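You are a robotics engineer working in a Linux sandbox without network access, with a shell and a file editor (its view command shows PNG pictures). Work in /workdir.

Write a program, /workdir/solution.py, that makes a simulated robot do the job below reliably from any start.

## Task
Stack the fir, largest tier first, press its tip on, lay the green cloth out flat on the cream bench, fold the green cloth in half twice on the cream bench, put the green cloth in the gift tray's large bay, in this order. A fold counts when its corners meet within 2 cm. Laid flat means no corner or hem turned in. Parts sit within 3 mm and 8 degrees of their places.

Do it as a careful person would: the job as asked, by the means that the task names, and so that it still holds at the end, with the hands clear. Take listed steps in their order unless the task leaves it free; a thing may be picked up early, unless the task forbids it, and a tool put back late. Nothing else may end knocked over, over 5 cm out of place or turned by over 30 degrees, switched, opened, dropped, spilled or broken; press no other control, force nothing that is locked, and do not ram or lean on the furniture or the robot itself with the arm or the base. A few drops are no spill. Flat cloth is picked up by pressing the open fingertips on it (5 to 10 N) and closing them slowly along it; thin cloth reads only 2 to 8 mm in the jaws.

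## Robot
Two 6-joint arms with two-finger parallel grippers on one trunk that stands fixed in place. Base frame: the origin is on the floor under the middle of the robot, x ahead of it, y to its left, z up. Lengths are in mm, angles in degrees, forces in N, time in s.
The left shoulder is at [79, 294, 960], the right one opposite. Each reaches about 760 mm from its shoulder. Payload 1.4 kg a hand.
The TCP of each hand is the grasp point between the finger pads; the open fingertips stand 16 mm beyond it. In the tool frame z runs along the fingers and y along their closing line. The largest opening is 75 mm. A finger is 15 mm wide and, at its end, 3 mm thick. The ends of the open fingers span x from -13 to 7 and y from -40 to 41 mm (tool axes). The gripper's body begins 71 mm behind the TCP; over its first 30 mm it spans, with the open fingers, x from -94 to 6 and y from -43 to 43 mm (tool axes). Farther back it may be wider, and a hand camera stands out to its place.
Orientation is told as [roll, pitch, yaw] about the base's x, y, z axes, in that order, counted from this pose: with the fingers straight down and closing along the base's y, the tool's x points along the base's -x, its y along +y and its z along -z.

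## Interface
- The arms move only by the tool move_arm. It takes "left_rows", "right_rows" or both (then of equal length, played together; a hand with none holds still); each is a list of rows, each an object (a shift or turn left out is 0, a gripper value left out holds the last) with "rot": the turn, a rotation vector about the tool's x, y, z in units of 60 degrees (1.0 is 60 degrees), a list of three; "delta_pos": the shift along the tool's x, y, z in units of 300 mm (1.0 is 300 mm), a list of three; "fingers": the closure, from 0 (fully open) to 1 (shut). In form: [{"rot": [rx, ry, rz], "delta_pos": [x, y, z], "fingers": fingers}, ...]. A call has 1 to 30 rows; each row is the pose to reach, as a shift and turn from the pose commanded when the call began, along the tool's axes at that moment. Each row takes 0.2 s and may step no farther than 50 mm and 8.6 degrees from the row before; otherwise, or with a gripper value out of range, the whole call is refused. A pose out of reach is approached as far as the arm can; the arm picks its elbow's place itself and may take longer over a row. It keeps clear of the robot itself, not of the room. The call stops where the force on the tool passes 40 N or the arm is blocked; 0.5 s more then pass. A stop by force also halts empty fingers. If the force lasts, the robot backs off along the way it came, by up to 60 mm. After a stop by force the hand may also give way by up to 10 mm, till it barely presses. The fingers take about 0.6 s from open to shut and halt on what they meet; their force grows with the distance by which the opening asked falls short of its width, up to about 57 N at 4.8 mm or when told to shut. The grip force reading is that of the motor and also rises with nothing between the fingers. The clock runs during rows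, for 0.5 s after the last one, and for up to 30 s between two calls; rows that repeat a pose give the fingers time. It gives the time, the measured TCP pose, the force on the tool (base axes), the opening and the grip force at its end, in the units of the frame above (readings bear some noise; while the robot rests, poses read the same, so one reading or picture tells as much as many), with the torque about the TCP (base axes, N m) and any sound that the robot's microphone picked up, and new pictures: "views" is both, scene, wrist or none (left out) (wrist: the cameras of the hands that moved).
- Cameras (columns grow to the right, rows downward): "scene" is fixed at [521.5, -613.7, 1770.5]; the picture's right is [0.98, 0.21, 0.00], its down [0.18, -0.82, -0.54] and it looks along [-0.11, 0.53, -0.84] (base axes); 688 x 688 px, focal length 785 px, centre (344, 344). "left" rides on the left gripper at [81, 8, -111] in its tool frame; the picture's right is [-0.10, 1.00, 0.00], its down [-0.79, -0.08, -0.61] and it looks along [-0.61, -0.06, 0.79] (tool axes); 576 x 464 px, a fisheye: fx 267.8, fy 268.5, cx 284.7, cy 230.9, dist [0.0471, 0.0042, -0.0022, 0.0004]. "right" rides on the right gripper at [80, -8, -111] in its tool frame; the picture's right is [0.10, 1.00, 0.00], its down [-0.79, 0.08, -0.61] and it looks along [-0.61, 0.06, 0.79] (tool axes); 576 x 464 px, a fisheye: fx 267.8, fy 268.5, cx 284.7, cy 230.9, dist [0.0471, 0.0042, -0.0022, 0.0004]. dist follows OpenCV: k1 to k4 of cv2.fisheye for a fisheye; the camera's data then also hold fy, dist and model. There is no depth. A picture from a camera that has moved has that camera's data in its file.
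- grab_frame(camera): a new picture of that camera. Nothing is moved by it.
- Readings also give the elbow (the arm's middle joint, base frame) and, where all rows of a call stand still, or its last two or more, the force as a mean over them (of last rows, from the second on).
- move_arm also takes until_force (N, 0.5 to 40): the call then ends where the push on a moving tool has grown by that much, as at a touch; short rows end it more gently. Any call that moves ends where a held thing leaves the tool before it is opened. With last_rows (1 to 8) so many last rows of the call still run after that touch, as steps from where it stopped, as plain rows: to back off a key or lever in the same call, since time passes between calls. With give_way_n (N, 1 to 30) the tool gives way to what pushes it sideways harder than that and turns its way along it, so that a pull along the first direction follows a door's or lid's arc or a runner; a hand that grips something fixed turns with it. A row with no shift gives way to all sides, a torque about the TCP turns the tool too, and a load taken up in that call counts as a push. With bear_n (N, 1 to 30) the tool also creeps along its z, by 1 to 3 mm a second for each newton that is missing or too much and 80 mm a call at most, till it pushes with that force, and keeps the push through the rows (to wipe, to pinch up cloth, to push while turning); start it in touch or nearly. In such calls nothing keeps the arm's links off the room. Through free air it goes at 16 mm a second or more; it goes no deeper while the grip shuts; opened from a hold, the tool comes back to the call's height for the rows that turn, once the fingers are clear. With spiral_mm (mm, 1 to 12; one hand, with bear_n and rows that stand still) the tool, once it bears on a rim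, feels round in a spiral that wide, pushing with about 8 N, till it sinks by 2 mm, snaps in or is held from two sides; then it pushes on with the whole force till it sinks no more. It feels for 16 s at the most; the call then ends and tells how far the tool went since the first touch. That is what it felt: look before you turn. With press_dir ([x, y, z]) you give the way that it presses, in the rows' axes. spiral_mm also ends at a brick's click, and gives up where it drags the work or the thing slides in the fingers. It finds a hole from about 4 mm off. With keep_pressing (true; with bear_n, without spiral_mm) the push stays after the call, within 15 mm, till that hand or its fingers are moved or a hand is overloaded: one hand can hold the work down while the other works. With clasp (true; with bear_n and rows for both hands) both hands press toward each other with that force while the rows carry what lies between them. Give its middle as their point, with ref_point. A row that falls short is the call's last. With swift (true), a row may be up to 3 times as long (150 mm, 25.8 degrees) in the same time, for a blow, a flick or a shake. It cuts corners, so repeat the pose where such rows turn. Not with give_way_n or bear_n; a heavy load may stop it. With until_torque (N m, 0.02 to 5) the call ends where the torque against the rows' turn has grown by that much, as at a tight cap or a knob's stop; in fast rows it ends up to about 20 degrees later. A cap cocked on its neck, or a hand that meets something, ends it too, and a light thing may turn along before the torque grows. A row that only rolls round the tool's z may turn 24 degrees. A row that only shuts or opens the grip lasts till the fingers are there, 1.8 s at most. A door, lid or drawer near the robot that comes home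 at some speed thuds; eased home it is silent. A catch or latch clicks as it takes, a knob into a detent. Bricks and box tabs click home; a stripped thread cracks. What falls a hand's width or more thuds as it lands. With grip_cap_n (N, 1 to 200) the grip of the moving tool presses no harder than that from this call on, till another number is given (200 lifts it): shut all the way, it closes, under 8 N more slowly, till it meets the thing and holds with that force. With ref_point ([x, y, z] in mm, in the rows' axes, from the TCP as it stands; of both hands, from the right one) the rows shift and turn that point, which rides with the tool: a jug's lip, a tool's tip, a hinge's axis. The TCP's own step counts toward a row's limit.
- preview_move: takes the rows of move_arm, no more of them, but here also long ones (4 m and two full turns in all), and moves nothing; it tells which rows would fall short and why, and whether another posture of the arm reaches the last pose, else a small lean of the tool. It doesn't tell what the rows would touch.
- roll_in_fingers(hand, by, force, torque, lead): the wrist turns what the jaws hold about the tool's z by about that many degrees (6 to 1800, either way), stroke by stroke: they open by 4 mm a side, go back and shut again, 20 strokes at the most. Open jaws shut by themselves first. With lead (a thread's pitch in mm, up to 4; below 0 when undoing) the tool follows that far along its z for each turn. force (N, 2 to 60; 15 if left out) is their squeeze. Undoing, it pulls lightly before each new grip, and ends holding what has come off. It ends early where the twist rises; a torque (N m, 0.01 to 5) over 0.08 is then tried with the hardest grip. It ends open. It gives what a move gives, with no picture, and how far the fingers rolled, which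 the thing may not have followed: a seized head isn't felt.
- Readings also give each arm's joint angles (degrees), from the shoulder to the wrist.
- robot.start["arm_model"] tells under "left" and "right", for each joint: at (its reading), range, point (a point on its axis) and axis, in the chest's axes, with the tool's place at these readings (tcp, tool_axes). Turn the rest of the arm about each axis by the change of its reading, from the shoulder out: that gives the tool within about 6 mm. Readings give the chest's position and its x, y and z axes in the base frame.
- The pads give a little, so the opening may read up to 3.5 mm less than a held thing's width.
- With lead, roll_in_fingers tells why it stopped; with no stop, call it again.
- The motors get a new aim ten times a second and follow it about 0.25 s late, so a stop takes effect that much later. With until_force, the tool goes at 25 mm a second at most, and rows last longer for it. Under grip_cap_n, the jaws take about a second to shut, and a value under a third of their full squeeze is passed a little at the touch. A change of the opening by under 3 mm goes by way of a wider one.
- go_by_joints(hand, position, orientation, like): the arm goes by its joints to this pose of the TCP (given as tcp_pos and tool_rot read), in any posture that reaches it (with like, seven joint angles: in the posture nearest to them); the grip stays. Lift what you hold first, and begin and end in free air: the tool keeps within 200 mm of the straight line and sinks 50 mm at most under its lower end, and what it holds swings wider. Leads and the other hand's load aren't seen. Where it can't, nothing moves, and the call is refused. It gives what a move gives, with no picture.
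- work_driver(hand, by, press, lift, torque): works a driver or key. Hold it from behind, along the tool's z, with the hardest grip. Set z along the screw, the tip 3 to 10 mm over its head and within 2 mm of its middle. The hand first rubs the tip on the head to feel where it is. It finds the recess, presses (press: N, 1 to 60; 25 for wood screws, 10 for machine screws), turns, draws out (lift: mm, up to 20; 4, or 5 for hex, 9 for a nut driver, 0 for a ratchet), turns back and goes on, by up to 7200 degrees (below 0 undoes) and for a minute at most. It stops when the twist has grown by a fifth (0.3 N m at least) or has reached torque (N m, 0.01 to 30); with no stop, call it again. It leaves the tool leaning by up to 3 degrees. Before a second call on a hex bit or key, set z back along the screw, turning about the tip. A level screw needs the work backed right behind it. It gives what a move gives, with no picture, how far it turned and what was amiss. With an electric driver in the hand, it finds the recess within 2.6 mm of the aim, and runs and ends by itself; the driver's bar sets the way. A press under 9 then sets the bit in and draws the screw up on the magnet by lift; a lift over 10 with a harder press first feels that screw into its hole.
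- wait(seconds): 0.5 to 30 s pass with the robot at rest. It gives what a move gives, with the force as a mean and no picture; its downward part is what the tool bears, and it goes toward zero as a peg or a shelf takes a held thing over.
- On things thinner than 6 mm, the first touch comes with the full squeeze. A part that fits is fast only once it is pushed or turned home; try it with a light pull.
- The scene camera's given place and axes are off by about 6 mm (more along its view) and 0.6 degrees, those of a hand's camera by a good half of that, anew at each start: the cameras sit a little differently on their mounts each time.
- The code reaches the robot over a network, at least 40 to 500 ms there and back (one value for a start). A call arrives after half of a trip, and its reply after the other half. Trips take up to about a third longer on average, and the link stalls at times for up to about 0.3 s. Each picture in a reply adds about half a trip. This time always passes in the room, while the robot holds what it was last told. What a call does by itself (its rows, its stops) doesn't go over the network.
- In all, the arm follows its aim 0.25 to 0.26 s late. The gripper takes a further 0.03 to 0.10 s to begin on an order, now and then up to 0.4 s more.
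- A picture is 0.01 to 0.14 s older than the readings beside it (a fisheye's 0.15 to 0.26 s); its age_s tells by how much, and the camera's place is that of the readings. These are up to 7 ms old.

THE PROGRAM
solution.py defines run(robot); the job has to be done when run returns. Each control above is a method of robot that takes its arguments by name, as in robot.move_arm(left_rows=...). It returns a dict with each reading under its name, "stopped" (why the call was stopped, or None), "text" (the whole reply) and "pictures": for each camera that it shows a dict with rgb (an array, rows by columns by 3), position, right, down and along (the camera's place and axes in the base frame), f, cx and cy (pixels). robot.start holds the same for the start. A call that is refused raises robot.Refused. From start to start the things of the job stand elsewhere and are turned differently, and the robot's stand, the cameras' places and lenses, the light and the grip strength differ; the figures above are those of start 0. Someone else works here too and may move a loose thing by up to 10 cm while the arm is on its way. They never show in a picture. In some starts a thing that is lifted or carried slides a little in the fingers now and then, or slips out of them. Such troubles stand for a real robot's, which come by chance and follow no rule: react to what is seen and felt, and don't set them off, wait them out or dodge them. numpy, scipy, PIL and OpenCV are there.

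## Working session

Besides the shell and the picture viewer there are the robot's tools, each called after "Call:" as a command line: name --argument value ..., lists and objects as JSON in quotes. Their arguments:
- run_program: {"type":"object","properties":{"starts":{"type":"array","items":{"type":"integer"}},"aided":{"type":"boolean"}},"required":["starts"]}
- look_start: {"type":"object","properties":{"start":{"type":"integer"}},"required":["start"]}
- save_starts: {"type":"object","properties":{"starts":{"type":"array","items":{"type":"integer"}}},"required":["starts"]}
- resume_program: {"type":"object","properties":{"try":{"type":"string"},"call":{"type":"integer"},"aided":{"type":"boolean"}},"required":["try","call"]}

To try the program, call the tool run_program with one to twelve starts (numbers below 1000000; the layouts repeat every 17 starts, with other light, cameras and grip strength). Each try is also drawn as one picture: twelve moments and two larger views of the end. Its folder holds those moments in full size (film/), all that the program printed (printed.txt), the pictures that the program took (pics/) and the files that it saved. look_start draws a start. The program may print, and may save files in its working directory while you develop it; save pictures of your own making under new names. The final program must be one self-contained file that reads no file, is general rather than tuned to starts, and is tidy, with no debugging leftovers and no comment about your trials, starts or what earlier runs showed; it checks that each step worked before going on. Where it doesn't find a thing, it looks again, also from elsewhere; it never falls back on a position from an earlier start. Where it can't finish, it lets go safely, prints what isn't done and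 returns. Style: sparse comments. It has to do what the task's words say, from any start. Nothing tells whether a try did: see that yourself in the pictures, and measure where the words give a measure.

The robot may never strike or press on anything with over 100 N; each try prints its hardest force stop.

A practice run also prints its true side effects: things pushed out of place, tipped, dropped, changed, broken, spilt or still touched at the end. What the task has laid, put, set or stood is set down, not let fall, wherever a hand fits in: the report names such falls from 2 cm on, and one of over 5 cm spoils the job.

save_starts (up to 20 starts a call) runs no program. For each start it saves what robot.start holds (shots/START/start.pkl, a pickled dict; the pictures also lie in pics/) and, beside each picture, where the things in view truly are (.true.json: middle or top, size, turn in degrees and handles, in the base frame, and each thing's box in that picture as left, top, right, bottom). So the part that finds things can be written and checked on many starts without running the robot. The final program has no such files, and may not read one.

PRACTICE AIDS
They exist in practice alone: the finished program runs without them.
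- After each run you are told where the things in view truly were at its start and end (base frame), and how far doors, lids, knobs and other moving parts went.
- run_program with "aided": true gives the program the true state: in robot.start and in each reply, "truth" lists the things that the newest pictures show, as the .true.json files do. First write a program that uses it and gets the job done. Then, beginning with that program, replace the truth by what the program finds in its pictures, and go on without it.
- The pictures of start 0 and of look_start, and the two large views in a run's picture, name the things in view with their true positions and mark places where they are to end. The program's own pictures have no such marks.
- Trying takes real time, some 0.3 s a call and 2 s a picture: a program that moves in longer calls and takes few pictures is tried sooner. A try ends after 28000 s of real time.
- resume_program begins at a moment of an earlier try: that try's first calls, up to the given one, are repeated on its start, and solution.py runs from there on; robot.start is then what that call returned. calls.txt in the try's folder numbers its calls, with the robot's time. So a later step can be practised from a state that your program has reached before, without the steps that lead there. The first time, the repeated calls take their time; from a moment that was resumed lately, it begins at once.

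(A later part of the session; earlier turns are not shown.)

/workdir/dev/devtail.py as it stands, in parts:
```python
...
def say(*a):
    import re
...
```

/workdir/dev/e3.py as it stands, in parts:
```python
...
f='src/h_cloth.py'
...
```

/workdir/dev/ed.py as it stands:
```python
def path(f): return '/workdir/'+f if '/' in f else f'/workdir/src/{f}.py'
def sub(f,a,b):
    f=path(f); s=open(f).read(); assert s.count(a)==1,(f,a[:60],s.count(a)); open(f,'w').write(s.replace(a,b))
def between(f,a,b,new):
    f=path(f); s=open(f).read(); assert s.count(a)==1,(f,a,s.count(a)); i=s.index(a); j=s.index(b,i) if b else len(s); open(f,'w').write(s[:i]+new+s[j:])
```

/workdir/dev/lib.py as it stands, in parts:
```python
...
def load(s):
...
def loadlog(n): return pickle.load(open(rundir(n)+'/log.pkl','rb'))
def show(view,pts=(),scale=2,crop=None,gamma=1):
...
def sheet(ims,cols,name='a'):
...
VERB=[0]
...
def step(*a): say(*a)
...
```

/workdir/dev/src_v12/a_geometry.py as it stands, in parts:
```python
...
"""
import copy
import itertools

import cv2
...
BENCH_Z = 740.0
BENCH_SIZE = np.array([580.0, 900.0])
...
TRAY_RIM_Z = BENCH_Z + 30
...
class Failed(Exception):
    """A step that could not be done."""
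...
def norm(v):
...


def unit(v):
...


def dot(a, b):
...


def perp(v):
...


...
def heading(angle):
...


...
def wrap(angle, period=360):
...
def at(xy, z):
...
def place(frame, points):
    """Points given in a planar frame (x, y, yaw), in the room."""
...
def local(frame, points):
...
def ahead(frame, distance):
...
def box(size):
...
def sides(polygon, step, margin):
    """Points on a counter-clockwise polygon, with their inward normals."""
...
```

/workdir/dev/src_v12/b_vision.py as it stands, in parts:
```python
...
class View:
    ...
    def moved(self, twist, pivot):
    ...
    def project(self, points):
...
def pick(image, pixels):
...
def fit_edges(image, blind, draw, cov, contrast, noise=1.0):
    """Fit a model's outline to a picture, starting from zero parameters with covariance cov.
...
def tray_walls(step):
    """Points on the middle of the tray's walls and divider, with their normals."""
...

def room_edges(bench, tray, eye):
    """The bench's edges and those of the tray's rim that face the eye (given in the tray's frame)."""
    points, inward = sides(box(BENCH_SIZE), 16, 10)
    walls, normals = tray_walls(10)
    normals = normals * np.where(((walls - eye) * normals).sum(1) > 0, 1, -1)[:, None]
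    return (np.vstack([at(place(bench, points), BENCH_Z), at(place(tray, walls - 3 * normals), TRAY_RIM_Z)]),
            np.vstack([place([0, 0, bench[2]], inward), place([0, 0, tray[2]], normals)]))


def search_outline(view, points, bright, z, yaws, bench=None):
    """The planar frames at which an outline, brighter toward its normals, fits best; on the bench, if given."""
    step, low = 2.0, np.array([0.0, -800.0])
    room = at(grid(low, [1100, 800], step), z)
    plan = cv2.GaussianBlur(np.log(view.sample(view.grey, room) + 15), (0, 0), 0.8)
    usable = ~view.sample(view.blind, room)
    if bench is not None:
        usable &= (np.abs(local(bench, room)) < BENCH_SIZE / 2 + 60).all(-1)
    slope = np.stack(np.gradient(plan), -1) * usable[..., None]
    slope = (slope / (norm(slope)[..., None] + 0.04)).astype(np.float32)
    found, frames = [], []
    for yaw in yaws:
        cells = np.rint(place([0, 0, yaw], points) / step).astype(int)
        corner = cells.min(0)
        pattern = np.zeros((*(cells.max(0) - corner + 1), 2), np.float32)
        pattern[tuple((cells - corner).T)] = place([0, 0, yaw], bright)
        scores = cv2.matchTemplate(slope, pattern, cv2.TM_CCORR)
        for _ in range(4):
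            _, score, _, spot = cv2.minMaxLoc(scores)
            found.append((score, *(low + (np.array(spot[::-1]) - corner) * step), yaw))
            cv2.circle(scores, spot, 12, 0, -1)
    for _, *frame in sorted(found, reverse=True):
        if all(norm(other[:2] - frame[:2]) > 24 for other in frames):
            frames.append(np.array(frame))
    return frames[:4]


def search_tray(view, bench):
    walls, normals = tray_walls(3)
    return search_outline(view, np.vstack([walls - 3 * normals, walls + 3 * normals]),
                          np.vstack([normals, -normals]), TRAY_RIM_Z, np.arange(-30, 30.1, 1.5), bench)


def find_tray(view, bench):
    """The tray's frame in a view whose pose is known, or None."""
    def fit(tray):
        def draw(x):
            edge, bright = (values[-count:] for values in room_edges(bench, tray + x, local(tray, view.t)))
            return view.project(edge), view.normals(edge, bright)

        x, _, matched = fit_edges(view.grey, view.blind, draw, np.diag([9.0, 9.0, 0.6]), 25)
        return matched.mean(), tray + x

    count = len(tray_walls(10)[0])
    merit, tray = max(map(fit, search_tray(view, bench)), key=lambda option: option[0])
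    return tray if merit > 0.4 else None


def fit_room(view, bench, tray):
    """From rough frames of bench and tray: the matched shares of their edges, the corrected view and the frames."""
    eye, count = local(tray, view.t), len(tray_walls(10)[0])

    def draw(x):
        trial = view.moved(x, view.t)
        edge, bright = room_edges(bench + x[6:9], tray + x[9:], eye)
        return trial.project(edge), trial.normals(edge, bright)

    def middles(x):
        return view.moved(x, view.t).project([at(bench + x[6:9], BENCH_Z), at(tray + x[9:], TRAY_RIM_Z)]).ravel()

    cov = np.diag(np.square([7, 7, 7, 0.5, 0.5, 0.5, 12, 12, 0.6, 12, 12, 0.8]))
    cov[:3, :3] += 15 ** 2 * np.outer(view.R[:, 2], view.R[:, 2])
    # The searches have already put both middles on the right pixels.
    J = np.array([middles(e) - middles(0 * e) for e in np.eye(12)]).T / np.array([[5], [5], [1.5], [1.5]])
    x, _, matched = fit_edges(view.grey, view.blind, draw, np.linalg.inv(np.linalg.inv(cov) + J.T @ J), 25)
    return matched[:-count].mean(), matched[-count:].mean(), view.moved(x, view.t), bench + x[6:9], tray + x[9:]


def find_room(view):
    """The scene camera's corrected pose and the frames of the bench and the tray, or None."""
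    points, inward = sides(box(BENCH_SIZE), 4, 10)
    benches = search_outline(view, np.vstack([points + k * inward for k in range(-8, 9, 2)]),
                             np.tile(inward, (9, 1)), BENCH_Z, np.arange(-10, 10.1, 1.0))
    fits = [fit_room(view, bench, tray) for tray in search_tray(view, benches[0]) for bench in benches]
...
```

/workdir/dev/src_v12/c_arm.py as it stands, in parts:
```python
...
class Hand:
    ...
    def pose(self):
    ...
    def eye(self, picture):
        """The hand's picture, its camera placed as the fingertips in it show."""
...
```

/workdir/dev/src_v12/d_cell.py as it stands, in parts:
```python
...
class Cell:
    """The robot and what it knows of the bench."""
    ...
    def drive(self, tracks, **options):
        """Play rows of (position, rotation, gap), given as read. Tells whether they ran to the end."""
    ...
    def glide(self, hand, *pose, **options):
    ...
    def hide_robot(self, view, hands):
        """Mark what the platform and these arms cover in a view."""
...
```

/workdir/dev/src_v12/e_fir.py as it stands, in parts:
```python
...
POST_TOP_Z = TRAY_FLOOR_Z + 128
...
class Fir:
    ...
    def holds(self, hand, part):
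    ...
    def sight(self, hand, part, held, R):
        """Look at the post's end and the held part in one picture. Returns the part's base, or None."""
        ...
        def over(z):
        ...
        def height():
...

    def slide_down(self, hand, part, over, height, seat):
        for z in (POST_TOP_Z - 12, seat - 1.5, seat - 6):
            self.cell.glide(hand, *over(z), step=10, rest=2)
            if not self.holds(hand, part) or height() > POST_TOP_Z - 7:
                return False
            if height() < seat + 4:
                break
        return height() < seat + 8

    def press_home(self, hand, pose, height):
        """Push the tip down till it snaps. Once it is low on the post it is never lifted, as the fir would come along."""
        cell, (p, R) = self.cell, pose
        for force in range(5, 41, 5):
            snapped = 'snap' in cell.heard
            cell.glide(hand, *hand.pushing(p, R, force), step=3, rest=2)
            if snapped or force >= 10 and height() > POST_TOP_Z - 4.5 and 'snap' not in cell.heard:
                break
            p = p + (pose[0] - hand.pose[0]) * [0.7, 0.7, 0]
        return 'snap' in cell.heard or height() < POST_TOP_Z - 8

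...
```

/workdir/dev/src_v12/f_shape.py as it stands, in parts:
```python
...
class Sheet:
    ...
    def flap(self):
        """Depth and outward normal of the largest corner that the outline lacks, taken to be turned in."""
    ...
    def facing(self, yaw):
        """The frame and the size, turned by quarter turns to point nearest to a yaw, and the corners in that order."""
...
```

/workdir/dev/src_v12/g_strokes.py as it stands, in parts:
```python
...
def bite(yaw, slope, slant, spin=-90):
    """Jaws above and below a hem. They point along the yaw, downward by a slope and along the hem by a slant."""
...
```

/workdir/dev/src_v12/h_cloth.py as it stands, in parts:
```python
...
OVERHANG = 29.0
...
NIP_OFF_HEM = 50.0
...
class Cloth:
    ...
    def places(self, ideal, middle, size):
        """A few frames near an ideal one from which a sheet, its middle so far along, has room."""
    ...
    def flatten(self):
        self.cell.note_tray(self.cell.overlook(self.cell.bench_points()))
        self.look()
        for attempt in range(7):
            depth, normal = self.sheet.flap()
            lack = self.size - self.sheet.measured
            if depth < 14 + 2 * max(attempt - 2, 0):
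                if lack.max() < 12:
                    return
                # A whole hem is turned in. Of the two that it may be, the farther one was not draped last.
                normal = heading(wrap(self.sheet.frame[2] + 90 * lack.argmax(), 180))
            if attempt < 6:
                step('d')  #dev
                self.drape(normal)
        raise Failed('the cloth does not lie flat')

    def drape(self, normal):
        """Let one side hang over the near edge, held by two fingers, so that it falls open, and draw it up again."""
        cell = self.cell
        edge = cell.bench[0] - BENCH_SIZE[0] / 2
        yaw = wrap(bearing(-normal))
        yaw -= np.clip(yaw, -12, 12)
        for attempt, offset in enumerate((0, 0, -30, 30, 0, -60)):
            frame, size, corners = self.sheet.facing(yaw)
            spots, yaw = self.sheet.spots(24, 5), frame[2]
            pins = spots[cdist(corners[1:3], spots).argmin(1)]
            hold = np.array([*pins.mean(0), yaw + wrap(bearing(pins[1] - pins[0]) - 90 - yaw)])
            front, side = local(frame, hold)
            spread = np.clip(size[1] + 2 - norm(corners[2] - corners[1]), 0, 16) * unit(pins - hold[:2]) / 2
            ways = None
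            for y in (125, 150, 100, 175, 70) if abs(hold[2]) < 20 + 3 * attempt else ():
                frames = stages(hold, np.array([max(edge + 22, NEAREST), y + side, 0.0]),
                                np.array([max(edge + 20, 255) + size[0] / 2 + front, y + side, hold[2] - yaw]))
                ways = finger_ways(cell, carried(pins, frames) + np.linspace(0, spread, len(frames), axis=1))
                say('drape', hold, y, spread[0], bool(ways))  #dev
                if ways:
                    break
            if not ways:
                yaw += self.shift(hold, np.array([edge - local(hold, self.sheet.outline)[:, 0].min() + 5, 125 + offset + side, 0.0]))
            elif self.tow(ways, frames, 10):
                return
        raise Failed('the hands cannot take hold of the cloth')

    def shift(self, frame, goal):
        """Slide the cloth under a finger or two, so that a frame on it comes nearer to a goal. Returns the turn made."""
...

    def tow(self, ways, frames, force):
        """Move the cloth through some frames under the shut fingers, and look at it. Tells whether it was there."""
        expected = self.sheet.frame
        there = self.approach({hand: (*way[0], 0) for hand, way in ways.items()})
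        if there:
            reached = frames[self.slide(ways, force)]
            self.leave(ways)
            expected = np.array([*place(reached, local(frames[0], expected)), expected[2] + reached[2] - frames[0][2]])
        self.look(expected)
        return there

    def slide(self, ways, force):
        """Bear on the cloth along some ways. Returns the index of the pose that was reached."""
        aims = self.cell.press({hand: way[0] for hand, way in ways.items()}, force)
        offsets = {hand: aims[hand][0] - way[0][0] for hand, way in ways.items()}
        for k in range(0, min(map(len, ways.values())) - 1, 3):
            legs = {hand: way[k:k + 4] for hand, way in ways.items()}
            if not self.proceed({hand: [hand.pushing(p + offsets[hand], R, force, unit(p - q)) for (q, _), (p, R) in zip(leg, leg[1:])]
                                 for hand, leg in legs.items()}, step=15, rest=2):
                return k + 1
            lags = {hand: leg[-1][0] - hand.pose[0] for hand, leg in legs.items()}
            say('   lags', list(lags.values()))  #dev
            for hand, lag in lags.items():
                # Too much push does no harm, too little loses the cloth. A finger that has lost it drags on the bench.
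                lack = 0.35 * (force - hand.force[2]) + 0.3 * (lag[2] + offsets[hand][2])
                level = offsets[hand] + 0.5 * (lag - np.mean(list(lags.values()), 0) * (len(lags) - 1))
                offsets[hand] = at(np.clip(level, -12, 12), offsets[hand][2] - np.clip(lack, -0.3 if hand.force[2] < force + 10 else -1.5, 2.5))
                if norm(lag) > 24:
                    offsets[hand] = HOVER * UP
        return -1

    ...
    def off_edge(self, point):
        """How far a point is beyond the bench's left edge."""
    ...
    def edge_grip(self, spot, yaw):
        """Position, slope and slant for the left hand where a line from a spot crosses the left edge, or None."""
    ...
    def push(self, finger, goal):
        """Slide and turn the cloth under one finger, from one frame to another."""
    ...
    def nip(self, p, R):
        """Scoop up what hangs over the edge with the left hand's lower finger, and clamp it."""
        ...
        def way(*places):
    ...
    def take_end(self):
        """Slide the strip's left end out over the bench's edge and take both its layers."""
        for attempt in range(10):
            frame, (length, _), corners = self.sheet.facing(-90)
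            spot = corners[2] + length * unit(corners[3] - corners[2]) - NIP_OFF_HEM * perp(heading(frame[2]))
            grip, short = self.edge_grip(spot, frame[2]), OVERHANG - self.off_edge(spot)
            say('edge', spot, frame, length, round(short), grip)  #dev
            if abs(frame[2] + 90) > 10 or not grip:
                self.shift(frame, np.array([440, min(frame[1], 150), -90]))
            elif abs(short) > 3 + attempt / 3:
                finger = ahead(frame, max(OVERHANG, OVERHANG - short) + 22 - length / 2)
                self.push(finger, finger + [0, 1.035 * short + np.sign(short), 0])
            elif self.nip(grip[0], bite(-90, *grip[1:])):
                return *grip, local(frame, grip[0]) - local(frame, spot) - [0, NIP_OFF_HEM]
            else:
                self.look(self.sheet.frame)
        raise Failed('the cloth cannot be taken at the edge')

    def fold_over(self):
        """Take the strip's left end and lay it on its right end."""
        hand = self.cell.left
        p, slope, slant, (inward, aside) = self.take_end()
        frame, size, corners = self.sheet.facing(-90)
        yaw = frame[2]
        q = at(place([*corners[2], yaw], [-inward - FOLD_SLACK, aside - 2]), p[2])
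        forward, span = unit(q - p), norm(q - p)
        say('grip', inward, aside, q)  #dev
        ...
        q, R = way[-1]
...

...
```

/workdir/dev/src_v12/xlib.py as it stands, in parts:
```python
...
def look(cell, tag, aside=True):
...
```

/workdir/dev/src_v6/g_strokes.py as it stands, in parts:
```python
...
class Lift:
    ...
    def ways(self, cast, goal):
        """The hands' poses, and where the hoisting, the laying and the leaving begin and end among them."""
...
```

View /workdir/dev/a.jpg

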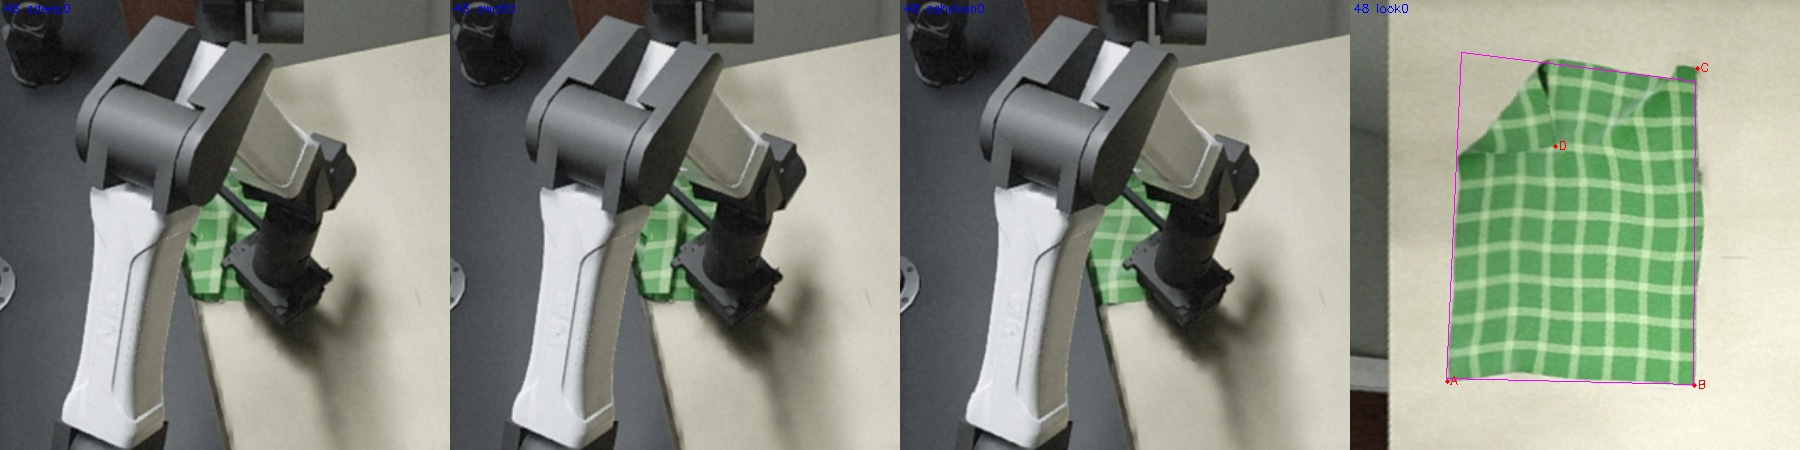

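```bash
cd /workdir/dev; python3 film.py 300 6 46:83 -t look;  grep -E "^(shift|drape|SHEET)" ../runs/046_start83/say.txt | head -30 | cut -c1-160
```

```text
SHEET [525.7 230.5 29.5] [167] [370. 301. 379. 291.] area 0.613
shift [569.4 257.2 38.7] [416.8 139.9 38.7] [array([-28., -12.])] strain 62 62
SHEET [376.6 117.1 31.1] [165] [370. 300. 383. 288.] area 0.579
shift [430.6 144.3 45.9] [401.1 136. 0. ] [array([-26.3, 120.5]), array([109. , -119.9])] strain 38 38
SHEET [346.7 146.3 168.4] [170] [382. 290. 373. 300.] area 0.691
drape [480.1 88.5 -3.2] 125 [-0. -0.2] True
SHEET [482.3 127.8 177.3] [77] [385. 295. 379. 280.] area 0.992
shift [464.2 111.8 -91.8] [441.6 109.3 0. ] [array([161.7, 125. ]), array([-134.1, -57.1])] strain 69 66
SHEET [433.3 135.9 86.8] [63] [373. 283. 369. 292.] area 0.913
drape [546.1 111.1 -1. ] 125 [-0. -1.4] True
SHEET [438. 105.6 92.3] [26] [356. 298. 370. 298.] area 0.963
shift [431.3 91.4 -84.2] [478.3 126.4 0. ] [array([-162.3, 122.8]), array([132.1, -121.2])] strain 70 59
SHEET [476.4 141.8 174.1] [62] [367. 277. 372. 289.] area 0.806
drape [623.7 96.2 -6.3] 125 [-0.6 -5.3] True
SHEET [474.9 112.4 0.2] [42] [380. 283. 384. 300.] area 0.98
shift [452.8 94.6 -88.2] [445.3 105.5 0. ] [array([-166.6, -125.2]), array([130.2, 81.7])] strain 62 62
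SHEET [454.1 126.4 80.7] [36] [374. 289. 355. 291.] area 0.982
drape [572.8 111.1 -9.3] 125 [-0.1 -0.8] True
SHEET [439.9 128.2 90.2] [3] [363. 299. 377. 294.] area 1.029
SHEET [414.6 123.8 3.8] [11] [146. 385. 152. 369.] area 1.14
SHEET [409.2 348.7 176.8] [37] [148. 380. 148. 376.] area 0.91
SHEET [405.3 247.1 85.1] [8] [192. 151. 183. 143.] area 0.979
SHEET [405.3 247.1 85. ] [6] [195. 151. 180. 143.] area 0.985
SHEET [582.6 228.4 177. ] [6] [189. 152. 180. 144.] area 0.976
SHEET [506.5 149.8 86.9] [12] [186. 144. 191. 152.] area 0.981
SHEET [506.8 150.7 86.7] [6] [179. 144. 201. 152.] area 1.002
SHEET [543.7 -245.1 92.3] [5] [185. 147. 187. 148.] area 0.993
```

View /workdir/dev/a.jpg

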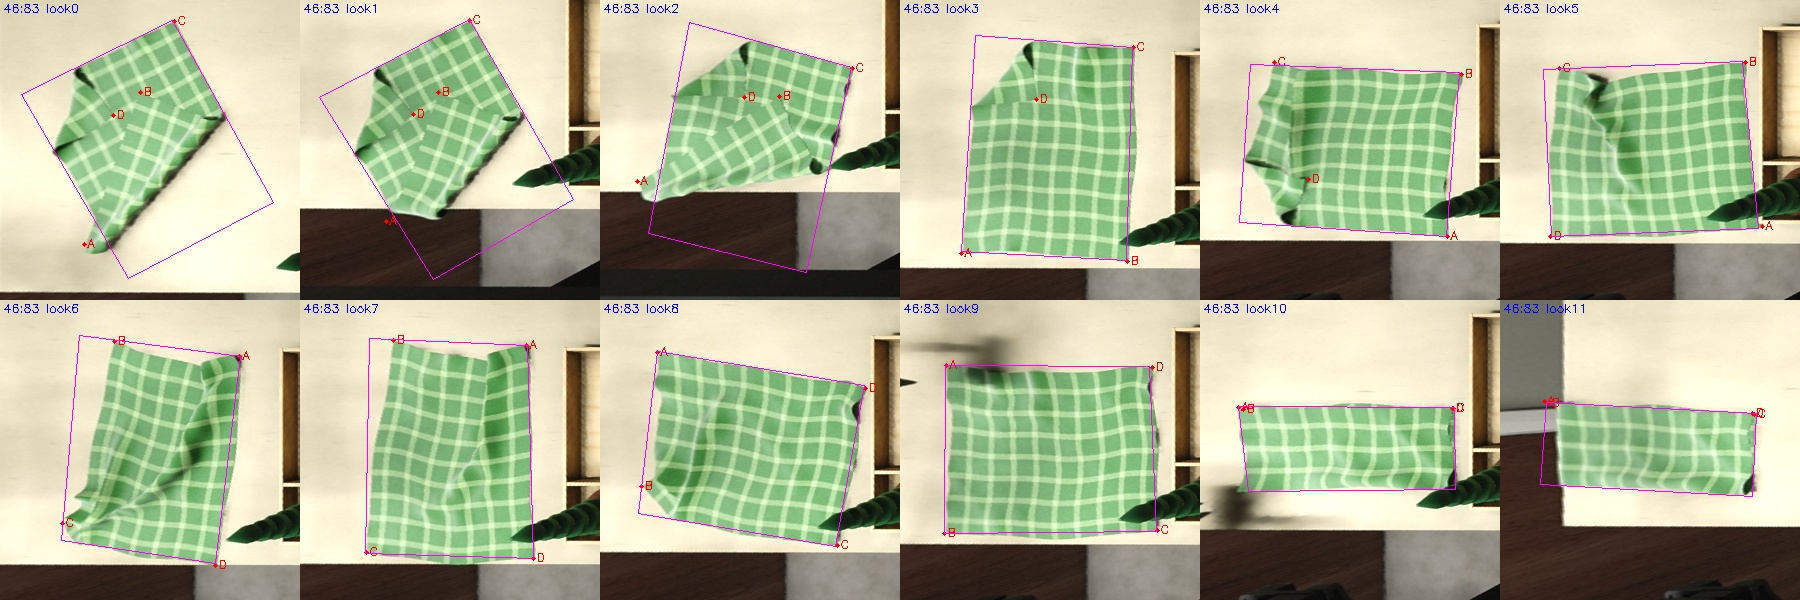

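```bash
cd /workdir/dev; cat > e.py <<'E'
from ed import *
between('h_cloth',"        for attempt in range(7):\n            depth, normal","    def drape(self",'''        before = np.inf
        for attempt in range(10):
            depth, normal = self.sheet.flap()
            lack = self.size - self.sheet.measured
            if depth < 14 + 2 * np.clip(attempt - 2, 0, 4):
                if lack.max() < 12:
                    return
                # A whole hem is turned in. Of the two that it may be, the farther one was not draped last.
                normal = heading(wrap(self.sheet.frame[2] + 90 * lack.argmax(), 180))
            if attempt < 9:
                step('d')  #dev
                self.drape(normal, shake=depth > max(0.6 * before, 40) and normal[0] < -0.6)
            before = depth
        raise Failed('the cloth does not lie flat')

''')
sub('h_cloth',"def drape(self, normal):","def drape(self, normal, shake):")
sub('h_cloth',"elif self.tow(ways, frames, 10):","elif self.tow(ways, frames, 10, frames[:, 0].argmin(), shake):")
sub('h_cloth',"def tow(self, ways, frames, force):","def tow(self, ways, frames, force, halt=0, shake=False):")
sub('h_cloth',"frames[self.slide(ways, force)]","frames[self.slide(ways, force, halt, shake)]")
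sub('h_cloth','''    def slide(self, ways, force):
        """Bear on the cloth along some ways. Returns the index of the pose that was reached."""''','''    def slide(self, ways, force, halt, shake):
        """Bear on the cloth along some ways, with a halt or a shake at one pose. Returns the index of the pose reached."""''')
sub('h_cloth','''        for k in range(0, min(map(len, ways.values())) - 1, 3):
            legs = {hand: way[k:k + 4] for hand, way in ways.items()}''','''        last = min(map(len, ways.values())) - 1
        for k, end in itertools.pairwise([*range(0, halt, 3), *range(halt, last, 3), last]):
            if shake and k == halt:
                say('NOTE shake')  #dev
                self.cell.drive({hand: [(hand.aim[0] + [x, 0, 0], hand.aim[1], 0) for x in [70, 70, 0, 0] * 3 + [0] * 4]
                                 for hand in ways}, swift=True)
            legs = {hand: way[k:end + 1] for hand, way in ways.items()}''')
between('h_cloth',"        for attempt in range(10):\n            frame, (length, _), corners","    def fold_over(self",'''        for attempt in range(12):
            frame, _, corners = self.sheet.facing(-90)
            hem, across = unit(corners[3] - corners[2]), -NIP_OFF_HEM * perp(heading(frame[2]))
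            if self.off_edge(corners[3]) < -5 or not attempt:
                length = norm(corners[3] - corners[2])
            spot = corners[2] + length * hem + across
            grip, short = self.edge_grip(spot, frame[2]), OVERHANG - self.off_edge(spot)
            say('edge', spot, frame, length, round(short), grip)  #dev
            if abs(frame[2] + 90) > 10 or not grip:
                self.shift(frame, np.array([440, min(frame[1], 150), -90]))
            elif abs(short) > 3 + attempt / 4:
                # A long tow straightens the strip, so it is measured again before its end goes out of sight.
                finger = ahead(frame, max(OVERHANG, OVERHANG - short) + 22 - length / 2)
                self.push(finger, finger + [0, short - OVERHANG - 14 if short > 75 else short + np.sign(short), 0])
            elif self.nip(grip[0], bite(-90, *grip[1:])):
                return *grip, local(frame, grip[0]) - local(frame, spot) - [0, NIP_OFF_HEM]
            else:
                self.look(self.sheet.frame)
        raise Failed('the cloth cannot be taken at the edge')

''')
E
python3 e.py;  d=../runs/046_start85; grep -v "glance\|   off" $d/say.txt | cut -c1-170 | head -90
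```

```text
STEP r
   RESTATE
  . 1 l t 1.1 n 0 [289.8 167.3 1003.6] e [-0. 0.2 0. ] F [-0.1 -0.2 -0.4] w 75.0 
  . 2 l t 4.2 n 10 [197.4 465. 983.2] e [-0.8 0.3 -1.8] F [0. -1.4 0.3] w 75.0 
   RESTATE
  . 3 r t 5.3 n 0 [309.9 -124.2 951.9] e [-0. 0.1 0.1] F [-0.4 -0.1 0.9] w 75.0 
  . 4 r t 7.6 n 6 [274.9 -300.4 985.2] e [-0.1 -0.4 0.2] F [0.5 -0.1 0.7] w 75.0 
   room fits [(0.79, 1.0), (0.7, 1.0), (0.59, 1.0), (0.64, 1.0), (0.99, 0.45), (0.7, 0.45), (0.58, 0.45), (0.65, 0.45), (0.98, 0.75), (0.7, 0.74), (0.59, 0.74), (0.64, 0.
room [512. 40. -0.1] [436.9 -246.1 -0.4]
STEP b
   tray [-0. -0. 0.]
   spots [([363.2, 51.4], 22.0), ([531.0, -30.5], 25.3), ([612.4, -65.4], 18.7), ([275.4, 7.3], 28.4), ([458.8, -80.3], 11.8), ([399.7, -90.4], 15.0)]
  . 6 r t 18.4 n 8 [410.2 -201.1 1011.3] e [0.2 -1.1 1.3] F [-1.5 -0.3 -1. ] w 75.0 
  . 7 r t 21.6 n 9 [378.3 -140.8 930.5] e [-1.7 -0.8 0.4] F [1.1 0.8 0.2] w 75.0 
survey [321.2 -196.8] {'largest tier': array([275.4, 7.3]), 'large tier': array([531. , -30.5]), 'middle tier': array([363.2, 51.4]), 'small tier': array([612.4, -65.4]),
pick largest tier right [275.4 7.3] [-0. 17. 95.]
  . 8 r t 25.6 n 12 [274.8 3.1 788. ] e [-0.9 -0.5 -0.8] F [-0.9 -1.9 0.4] w 75.0 
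   spots [([372.2, 47.4], 12.8), ([277.6, 12.5], 30.4)]
  . 9 r t 27.7 n 1 [277.3 9.5 778.9] e [-0.7 0.7 -0.9] F [-2.4 -3.9 0. ] w 75.0 
  . 10 r t 29.4 n 4 [277.8 8. 751.5] e [-0.2 -0.9 0.7] F [-0.6 -0.8 0.5] w 75.0 
  . 11 r t 31.1 n 4 [277.5 10.1 743.5] e [-0.1 -1. 1.6] F [-1.1 -2.4 0.8] w 75.0 
  . 12 r t 32.7 n 3 [277.5 10.1 743.5] e [-0.1 -1. 2.2] F [-0.8 -1.3 0.5] w 75.0 
  . 13 r t 34.7 n 3 [277.8 10.4 742.3] e [0.3 -0.8 1. ] F [-0.3 -0.9 0.5] w 56.2 
  . 14 r t 36.5 n 4 [278. 9.2 787.4] e [0. 0.4 -1.4] F [1.6 3.4 -1.2] w 56.2 
  . 15 r t 39.8 n 11 [344.4 -156.8 890.8] e [1.4 -0.3 0.1] F [2.3 1.1 -0.5] w 56.2 
   held [-3.2 -0. 3. ] [1.9 1. 1.5] 0.92
   post top [322. -193.8] from [321.2 -196.8] 0.3 1.0 -0.42
  . 16 r t 42.9 n 9 [319.2 -195.3 883.2] e [-0.6 0.2 0.4] F [0.6 0.7 0. ] w 56.2 
  . 17 r t 44.3 n 1 [319. -196.1 884.6] e [-0.9 -0.1 -0.3] F [-1.1 -1.1 -0.8] w 56.2 
  . 18 r t 45.5 n 1 [320.5 -196. 884.7] e [0. -0.3 -0.2] F [-2.1 -1.5 -0.9] w 56.2 
  . 19 r t 46.6 n 1 [320.3 -195.7 884.8] e [0.4 -0.3 -0.1] F [0.2 0.9 0.8] w 56.2 
  . 20 r t 47.8 n 1 [319.5 -195.2 884.5] e [0.1 0.1 -0.3] F [1. -0.6 0.1] w 56.2 
  . 21 r t 49.9 n 6 [318.7 -195.2 871.2] e [-0.6 0.1 0.3] F [-0.1 -0.3 0.7] w 56.2 
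  . 22 r t 51.6 n 3 [318.6 -196.7 868.8] e [-1.1 -1.2 3.9] F [-0.6 0.7 7.5] w 56.2 
  . 23 r t 54.7 n 11 [310.7 -207.5 792.3] e [-8.9 -12. 9.3] F [-1. -1.8 14.8] w 55.9 
  . 24 r t 56.2 n 3 [310.2 -208.2 792.2] e [-9.4 -12.7 13.6] F [-0.4 0.1 16.4] w 55.9 
  . 25 r t 59.5 n 12 [320. -195.9 889.1] e [0.3 -0.3 -1.6] F [0.9 0. -1.4] w 55.9 
  . 26 r t 63.1 n 11 [342.6 -153.2 890.6] e [-1.3 0.2 -0.1] F [-0.7 -0.7 -0.1] w 55.9 
   held [-3.2 -0. 3. ] [3.1 5.1 -0.2] 0.64
   post top [333.1 -181.4] from [322. -193.8] 0.12 0.625 -0.45
  . 27 r t 66.0 n 7 [354. -124.9 891.6] e [-0.8 -0. 0.8] F [-1.6 -1.3 -0.4] w 55.9 
   held [-3.2 -0. 3. ] [3. 5.2 -0.2] 0.67
   post top [327.5 -175.3] from [327.3 -175.7] 0.3 1.0 -0.37
  . 28 r t 69.4 n 10 [323.8 -180.4 883. ] e [-0.3 0.8 0.2] F [0.9 1.2 0.3] w 55.9 
  . 29 r t 70.9 n 1 [323.6 -181.2 882. ] e [-0.5 0.6 -0.8] F [2.7 1.7 1. ] w 55.9 
  . 30 r t 73.1 n 6 [324.1 -180.7 871.1] e [0. 1.2 -0.2] F [0. -0.1 0.6] w 55.9 
  . 31 r t 74.7 n 3 [324.4 -179.9 865.1] e [0.3 1.2 0.4] F [-0.3 0.4 0.7] w 55.9 
  . 32 r t 78.0 n 11 [323.7 -182.6 785.2] e [-0.4 -1.4 2.8] F [0.9 1.8 6.8] w 55.7 
  . 33 r t 79.1 n 1 [323.5 -182.4 785.9] e [-0.5 -1.1 0.7] F [-0.1 0.1 2.6] w 55.7 
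  . 34 r t 80.7 n 2 [323.5 -182.5 784.7] e [-0.5 -1.2 -0.4] F [0.7 0.7 0.5] w 74.7 
  . 35 r t 82.6 n 5 [323.9 -181.5 910.5] e [-0.1 -0.2 -1.3] F [-1.2 0.3 -0.3] w 74.7 
   seated 0.124404915
pick large tier right [531. -30.5] [0. 21. 139.8]
  . 37 r t 87.4 n 15 [532.8 -32.6 790.7] e [-0.9 0.2 1. ] F [-1.4 -1.4 -0.1] w 74.7 
   spots [([532.6, -29.2], 26.1), ([613.7, -64.0], 19.4)]
  . 38 r t 90.0 n 1 [535. -30.2 780.9] e [-0.4 1.3 0.3] F [-2.7 -4.2 0.4] w 71.6 
  . 39 r t 91.8 n 4 [535.1 -31. 752.2] e [-0.2 0.5 0.5] F [-1.9 -2.1 0.5] w 71.6 
  . 40 r t 93.8 n 5 [532.6 -31.5 742.5] e [-0.3 -0.3 1.2] F [1. 1.1 0.1] w 71.6 
  . 41 r t 95.4 n 3 [533.2 -30.7 740.7] e [0.3 0.5 1. ] F [-0.9 -0.3 0.6] w 71.6 
  . 42 r t 97.0 n 3 [532.7 -30.5 739. ] e [-0.2 0.7 0.8] F [-0.3 -1.1 -0. ] w 71.6 
  . 43 r t 98.7 n 3 [532.8 -30.7 738. ] e [-0.1 0.5 1.7] F [-1.8 -1.6 0.7] w 71.6 
  . 44 r t 100.3 n 3 [532.9 -30.8 736.4] e [-0.1 0.4 1.3] F [-0.2 0.1 0.7] w 71.6 
  . 45 r t 101.8 n 3 [533. -31. 735.9] e [0. 0.2 2.2] F [-1.6 -1.8 1.8] w 71.6 
  . 46 r t 104.2 n 3 [534.6 -30.6 735.7] e [1.6 0.6 2.1] F [-0.9 -0.7 1.4] w 50.0 
  . 47 r t 105.9 n 4 [534. -31. 787.] e [-1.3 0.6 -2.7] F [0.8 -0.2 -1.4] w 50.0 
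  . 48 r t 109.3 n 12 [331.9 -130.7 892. ] e [0.5 -0.7 0.4] F [0.7 0.4 0. ] w 50.0 
   held [-4. 0. 3.5] [1.3 0.9 1.5] 0.89
   post top [313.7 -166.5] from [327.5 -175.3] 0.15 0.4583333333333333 -0.03
  . 49 r t 111.5 n 4 [321.7 -157.1 891. ] e [-0.4 -0.3 -0.6] F [0.1 0.3 -0.6] w 50.0 
   held [-4. 0. 3.5] [1.3 0.9 1.5] 0.89
   post top [317. -212.9] from [317.1 -214.1] 0.3 1.0 -0.19
  . 50 r t 114.8 n 10 [315.6 -215.3 883.9] e [-0.1 -0.4 0.2] F [0.5 0.5 -0.1] w 50.0 
  . 51 r t 116.3 n 1 [316.5 -215.1 882.5] e [0.8 -0.1 -0.1] F [-1.5 -1.2 -0.7] w 50.0 
  . 52 r t 117.4 n 1 [315.7 -214.7 882.4] e [0.6 0.2 -0.1] F [1.4 0.8 0.2] w 50.0 
  . 53 r t 119.6 n 6 [314.1 -214.7 871.9] e [-0.8 0.5 0.3] F [-0.1 -0.3 0.3] w 50.0 
  . 54 r t 121.2 n 3 [314.9 -216.4 868.9] e [-0.7 -1.3 3.2] F [-1.1 1.2 7.1] w 50.0 
  . 55 r t 123.9 n 9 [296.6 -281.1 866.4] e [-17.4 -65. 63.2] F [-0.8 -4.7 30.7] w 50.0 
  . 56 r t 125.5 n 3 [292.1 -283.7 865.2] e [-21.8 -67.8 66.2] F [-1.8 -6.5 29.2] w 50.0 
  . 57 r t 128.5 n 10 [316.6 -216.4 891.3] e [0.9 -1.3 -0.4] F [-0.5 -0.3 -1.8] w 50.0 
  . 58 r t 130.9 n 7 [322.7 -165.6 892.9] e [1.7 2.1 1.2] F [-1. -1. -0.1] w 50.0 
   held [-4. 0. 3.5] [1.2 0.9 1.8] 0.92
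   post top [322. -210.9] from [317. -212.9] 0.23 0.7916666666666666 -0.37
  . 59 r t 133.9 n 9 [320.6 -212.2 884.4] e [-0.1 0.8 0.8] F [-0.2 0.1 0.6] w 50.0 
  . 60 r t 136.4 n 6 [320. -219.1 876.2] e [-0.3 -5.3 5.2] F [0.2 0.6 4.5] w 50.0 
  . 61 r t 138.0 n 3 [318.6 -223.3 874.9] e [-1.8 -10. 8.9] F [-0.5 -0.2 7.1] w 50.0 
  . 62 r t 139.6 n 3 [321.8 -213.1 891.4] e [1.2 0. -0.2] F [-0.2 -0.6 -1.5] w 50.0 
  . 63 r t 142.2 n 7 [326.7 -166.4 892.2] e [0.7 -0.7 0.5] F [-0.9 -0.7 -0.2] w 50.0 
   held [-4. 0. 3.5] [1.2 0.9 1.7] 0.94
   post top [321.4 -216. ] from [322. -210.9] 0.22 0.7083333333333334 -0.45
  . 64 r t 145.3 n 9 [319.1 -216.6 883.7] e [-1. 1.4 0.1] F [0. 0.3 0.5] w 50.0 
```

```bash
cd /workdir/dev; grep glance ../runs/046_start85/say.txt | head -6 | cut -c1-100; cat > e.py <<'E'
from ed import *
between('b_vision','def find_tray(view, bench):',None,'''def find_tray(view, bench):
    """The tray's frame in a view whose pose is known, or None."""
    def fit(tray):
        def draw(x):
            edge, bright = tray_edges(tray + x, local(tray, view.t))
            return view.project(edge), view.normals(edge, bright)

        x, _, matched = fit_edges(view.grey, view.blind, draw, np.diag([9.0, 9.0, 0.6]), 25)
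        return matched.mean(), 1 - pick(view.blind, draw(x)[0]).mean(), tray + x

    walls, normals = tray_walls(3)
    trays = search_outline(view, np.vstack([walls - 3 * normals, walls + 3 * normals]),
                           np.vstack([normals, -normals]), TRAY_RIM_Z, np.arange(-30, 30.1, 1.5), bench)
    matched, shown, tray = max(map(fit, trays), key=lambda option: option[0])
    say('   tray fit', round(matched, 2), round(shown, 2))  #dev
    return tray if matched > max(0.4, 0.75 * shown) else None


def fit_room(view, frames, edges, cov):
    """Fit a camera's pose and some frames to their edges. Returns the matched and the shown share, the view and the frames."""
    def draw(x):
        trial = view.moved(x, view.t)
        edge, bright = edges(*(frames + x[6:].reshape(-1, 3)))
        return trial.project(edge), trial.normals(edge, bright)

    x, _, matched = fit_edges(view.grey, view.blind, draw, cov, 25)
    return matched.mean(), 1 - pick(view.blind, draw(x)[0]).mean(), view.moved(x, view.t), *(frames + x[6:].reshape(-1, 3))


def find_room(view):
    """The scene camera's corrected pose and the frames of the bench and the tray, or None."""
    def doubts(frames, points, spread):
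        """The covariance of camera and frames, given that some points already lie within a few pixels of their places."""
        def pixels(x):
            return view.moved(x, view.t).project(points(*(frames + x[6:].reshape(-1, 3)))).ravel()

        cov = np.diag(np.square([7, 7, 7, 0.5, 0.5, 0.5] + [12, 12, 0.7] * len(frames)))
        cov[:3, :3] += 15 ** 2 * np.outer(view.R[:, 2], view.R[:, 2])
        J = np.array([pixels(e) - pixels(0 * e) for e in np.eye(len(cov))]).T / spread
        return np.linalg.inv(np.linalg.inv(cov) + 2 * J.T @ J / len(J))

    points, inward = sides(box(BENCH_SIZE), 4, 10)
    benches = search_outline(view, np.vstack([points + k * inward for k in range(-8, 9, 2)]),
                             np.tile(inward, (9, 1)), BENCH_Z, np.arange(-10, 10.1, 1.0))
    fits = [fit_room(view, [bench], bench_edges, doubts([bench], lambda frame: at(frame, BENCH_Z), spread))
            for bench in benches for spread in (2, 4, 7)]
    say('   room fits', [round(f[0], 2) for f in fits], round(fits[0][1], 2))  #dev
    matched, shown, view, bench = max(fits, key=lambda fit: fit[0])
    tray = find_tray(view, bench) if matched > max(0.3, 0.7 * shown) else None
    if tray is None:
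        return None
    edges = functools.partial(room_edges, eye=local(tray, view.t))
    return fit_room(view, [bench, tray], edges, doubts([bench, tray], lambda *frames: edges(*frames)[0], 0.3))[2:]


''')
between('b_vision','def search_tray(view, bench):','def find_tray','')
between('b_vision','def room_edges(bench, tray, eye):','def search_outline','''def bench_edges(bench):
    """Points on the bench's edges, with the directions toward their brighter side."""
    points, inward = sides(box(BENCH_SIZE), 16, 10)
    return at(place(bench, points), BENCH_Z), place([0, 0, bench[2]], inward)


def tray_edges(tray, eye):
    """The same for those edges of the tray's rim that face the eye (given in the tray's frame)."""
    walls, normals = tray_walls(10)
    normals = normals * np.where(dot(walls - eye, normals) > 0, 1, -1)[:, None]
    return at(place(tray, walls - 3 * normals), TRAY_RIM_Z), place([0, 0, tray[2]], normals)


def room_edges(bench, tray, eye):
    return [np.vstack(values) for values in zip(bench_edges(bench), tray_edges(tray, eye))]


''')
sub('a_geometry','import copy\n','import copy\nimport functools\n')
between('e_fir','    def slide_down(self','    def press_home','''    def slide_down(self, hand, part, over, height, seat):
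        """Lower a tier to its seat. A hand that lags on the first steps has met the post's end."""
        for z in (POST_TOP_Z - 11, POST_TOP_Z - 17, seat - 1.5, seat - 6):
            self.cell.glide(hand, *over(z), step=10, rest=2)
            if not self.holds(hand, part) or z > seat and height() > z + 2.8:
                say('NOTE miss')  #dev
                return False
            if height() < seat + 4:
                break
        return height() < seat + 8

''')
E
python3 e.py; cat > t21.py <<'E'
from lib import *
VERB[0]=1
ims=[]
for s in sys.argv[1:]:
    if ':' in s:
        log=loadlog(s); k=next(i for i,l in enumerate(log) if l[0]=='grab_frame'); d={**log[k-1][2],'pictures':log[k][2]['pictures']}
    else: d,t=load(s)
    class Rb: start=d
    cell=Cell(Rb); v=cell.hide_robot(cell.camera,cell.hands)
    t0=time.time();r=find_room(v)
    print(s, None if r is None else (r[1],local(r[1],r[2]),round(r[2][2]-r[1][2],2)), round(time.time()-t0,1))
    im=show(v,([r[0].project(room_edges(r[1],r[2],local(r[2],v.t))[0])] if r else []),scale=1); im[v.blind,2]+=40; ims.append(cv2.resize(im,(460,460)))
sheet(ims,4)
E
python3 t21.py 46:85 70 2004 22 73 2011 2044 2074 | sed 's/np.float64//g'
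```

```text
   glance right 130 / 157 twist [0. 0. 0. 0. 0. 0.] x [4. -2.2 -3.1 1.5 1.3 -5.8] sd [16.5 16.7 15.6
   glance right 154 / 174 twist [1.5 -3.1 -2.9 1.1 1.9 -5.7] x [5.5 5.2 -9.9 -0.4 0.5 0.2] sd [4.8 4
   glance right 25 / 30 twist [9.2 -2. -9.1 -0.7 0.4 -6. ] x [-5.6 -9.9 4.1 -1.1 -0.7 -0.3] sd [6.5 
   glance right 139 / 155 twist [2. -3.8 -6. -1.3 0.4 -6.1] x [-0.5 -3.7 -0.7 0.4 -0.5 -0.5] sd [3.1
   glance right 134 / 156 twist [2.1 -4.4 -8.6 -1. 0. -6.3] x [-1.4 -1.1 2.2 0.1 -0.2 -0.1] sd [1.9 
   glance right 141 / 154 twist [1.2 -8.5 -6.6 -0.9 -0.1 -6.5] x [0. -0.1 0.6 0.1 -0. 0. ] sd [1.1 1
   room fits [(0.88), (0.99), (0.99), (0.7), (0.7), (1.0), (0.6), (0.6), (0.58), (0.65), (0.64), (0.79)] 1.0
   tray fit 1.0 1.0
46:85 (array([508.2,  68.4,  -0.1]), array([ -73.8, -293.5]), (-0.13)) 2.9
   room fits [(0.97), (0.97), (0.97), (0.97), (0.97), (0.97), (0.36), (0.97), (0.97), (0.33), (0.54), (0.54)] 0.97
   tray fit 1.0 1.0
70 (array([552. , -37.8,  -0.4]), array([ -74.5, -293.1]), (-0.12)) 3.1
   room fits [(0.64), (0.64), (0.64), (0.79), (0.79), (0.79), (0.52), (0.52), (0.64), (0.51), (0.51), (0.51)] 0.82
   tray fit 0.99 1.0
2004 (array([551.5,  50.7,   0.3]), array([ -75.1, -295.1]), (0.01)) 2.8
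   room fits [(0.34), (0.34), (0.34), (0.26), (0.29), (0.29), (0.15), (0.29), (0.29), (0.23), (0.23), (0.23)] 0.34
   tray fit 1.0 1.0
22 (array([451. , -94.2,   0.6]), array([ -74.6, -295.3]), (-0.03)) 2.8
   room fits [(0.32), (0.32), (0.32), (0.28), (0.28), (0.28), (0.24), (0.24), (0.24), (0.19), (0.18), (0.33)] 0.32
73 None 1.8
   room fits [(0.32), (0.34), (0.34), (0.28), (0.31), (0.31), (0.25), (0.25), (0.25), (0.28), (0.27), (0.28)] 0.35
   tray fit 0.99 1.0
2011 (array([445.7, -97.2,   0.3]), array([ -74.9, -294.8]), (0.02)) 3.6
   room fits [(0.71), (0.71), (0.71), (0.49), (0.52), (0.71), (0.48), (0.48), (0.48), (0.71), (0.71), (0.68)] 0.78
   tray fit 0.43 0.47
2044 (array([462.4, -18.5,   0.4]), array([ -77.6, -320.9]), (0.05)) 3.5
   room fits [(0.84), (0.84), (0.84), (0.28), (0.84), (0.84), (0.6), (0.6), (0.6), (0.55), (0.55), (0.55)] 0.87
   tray fit 0.36 0.36
2074 None 3.5
```

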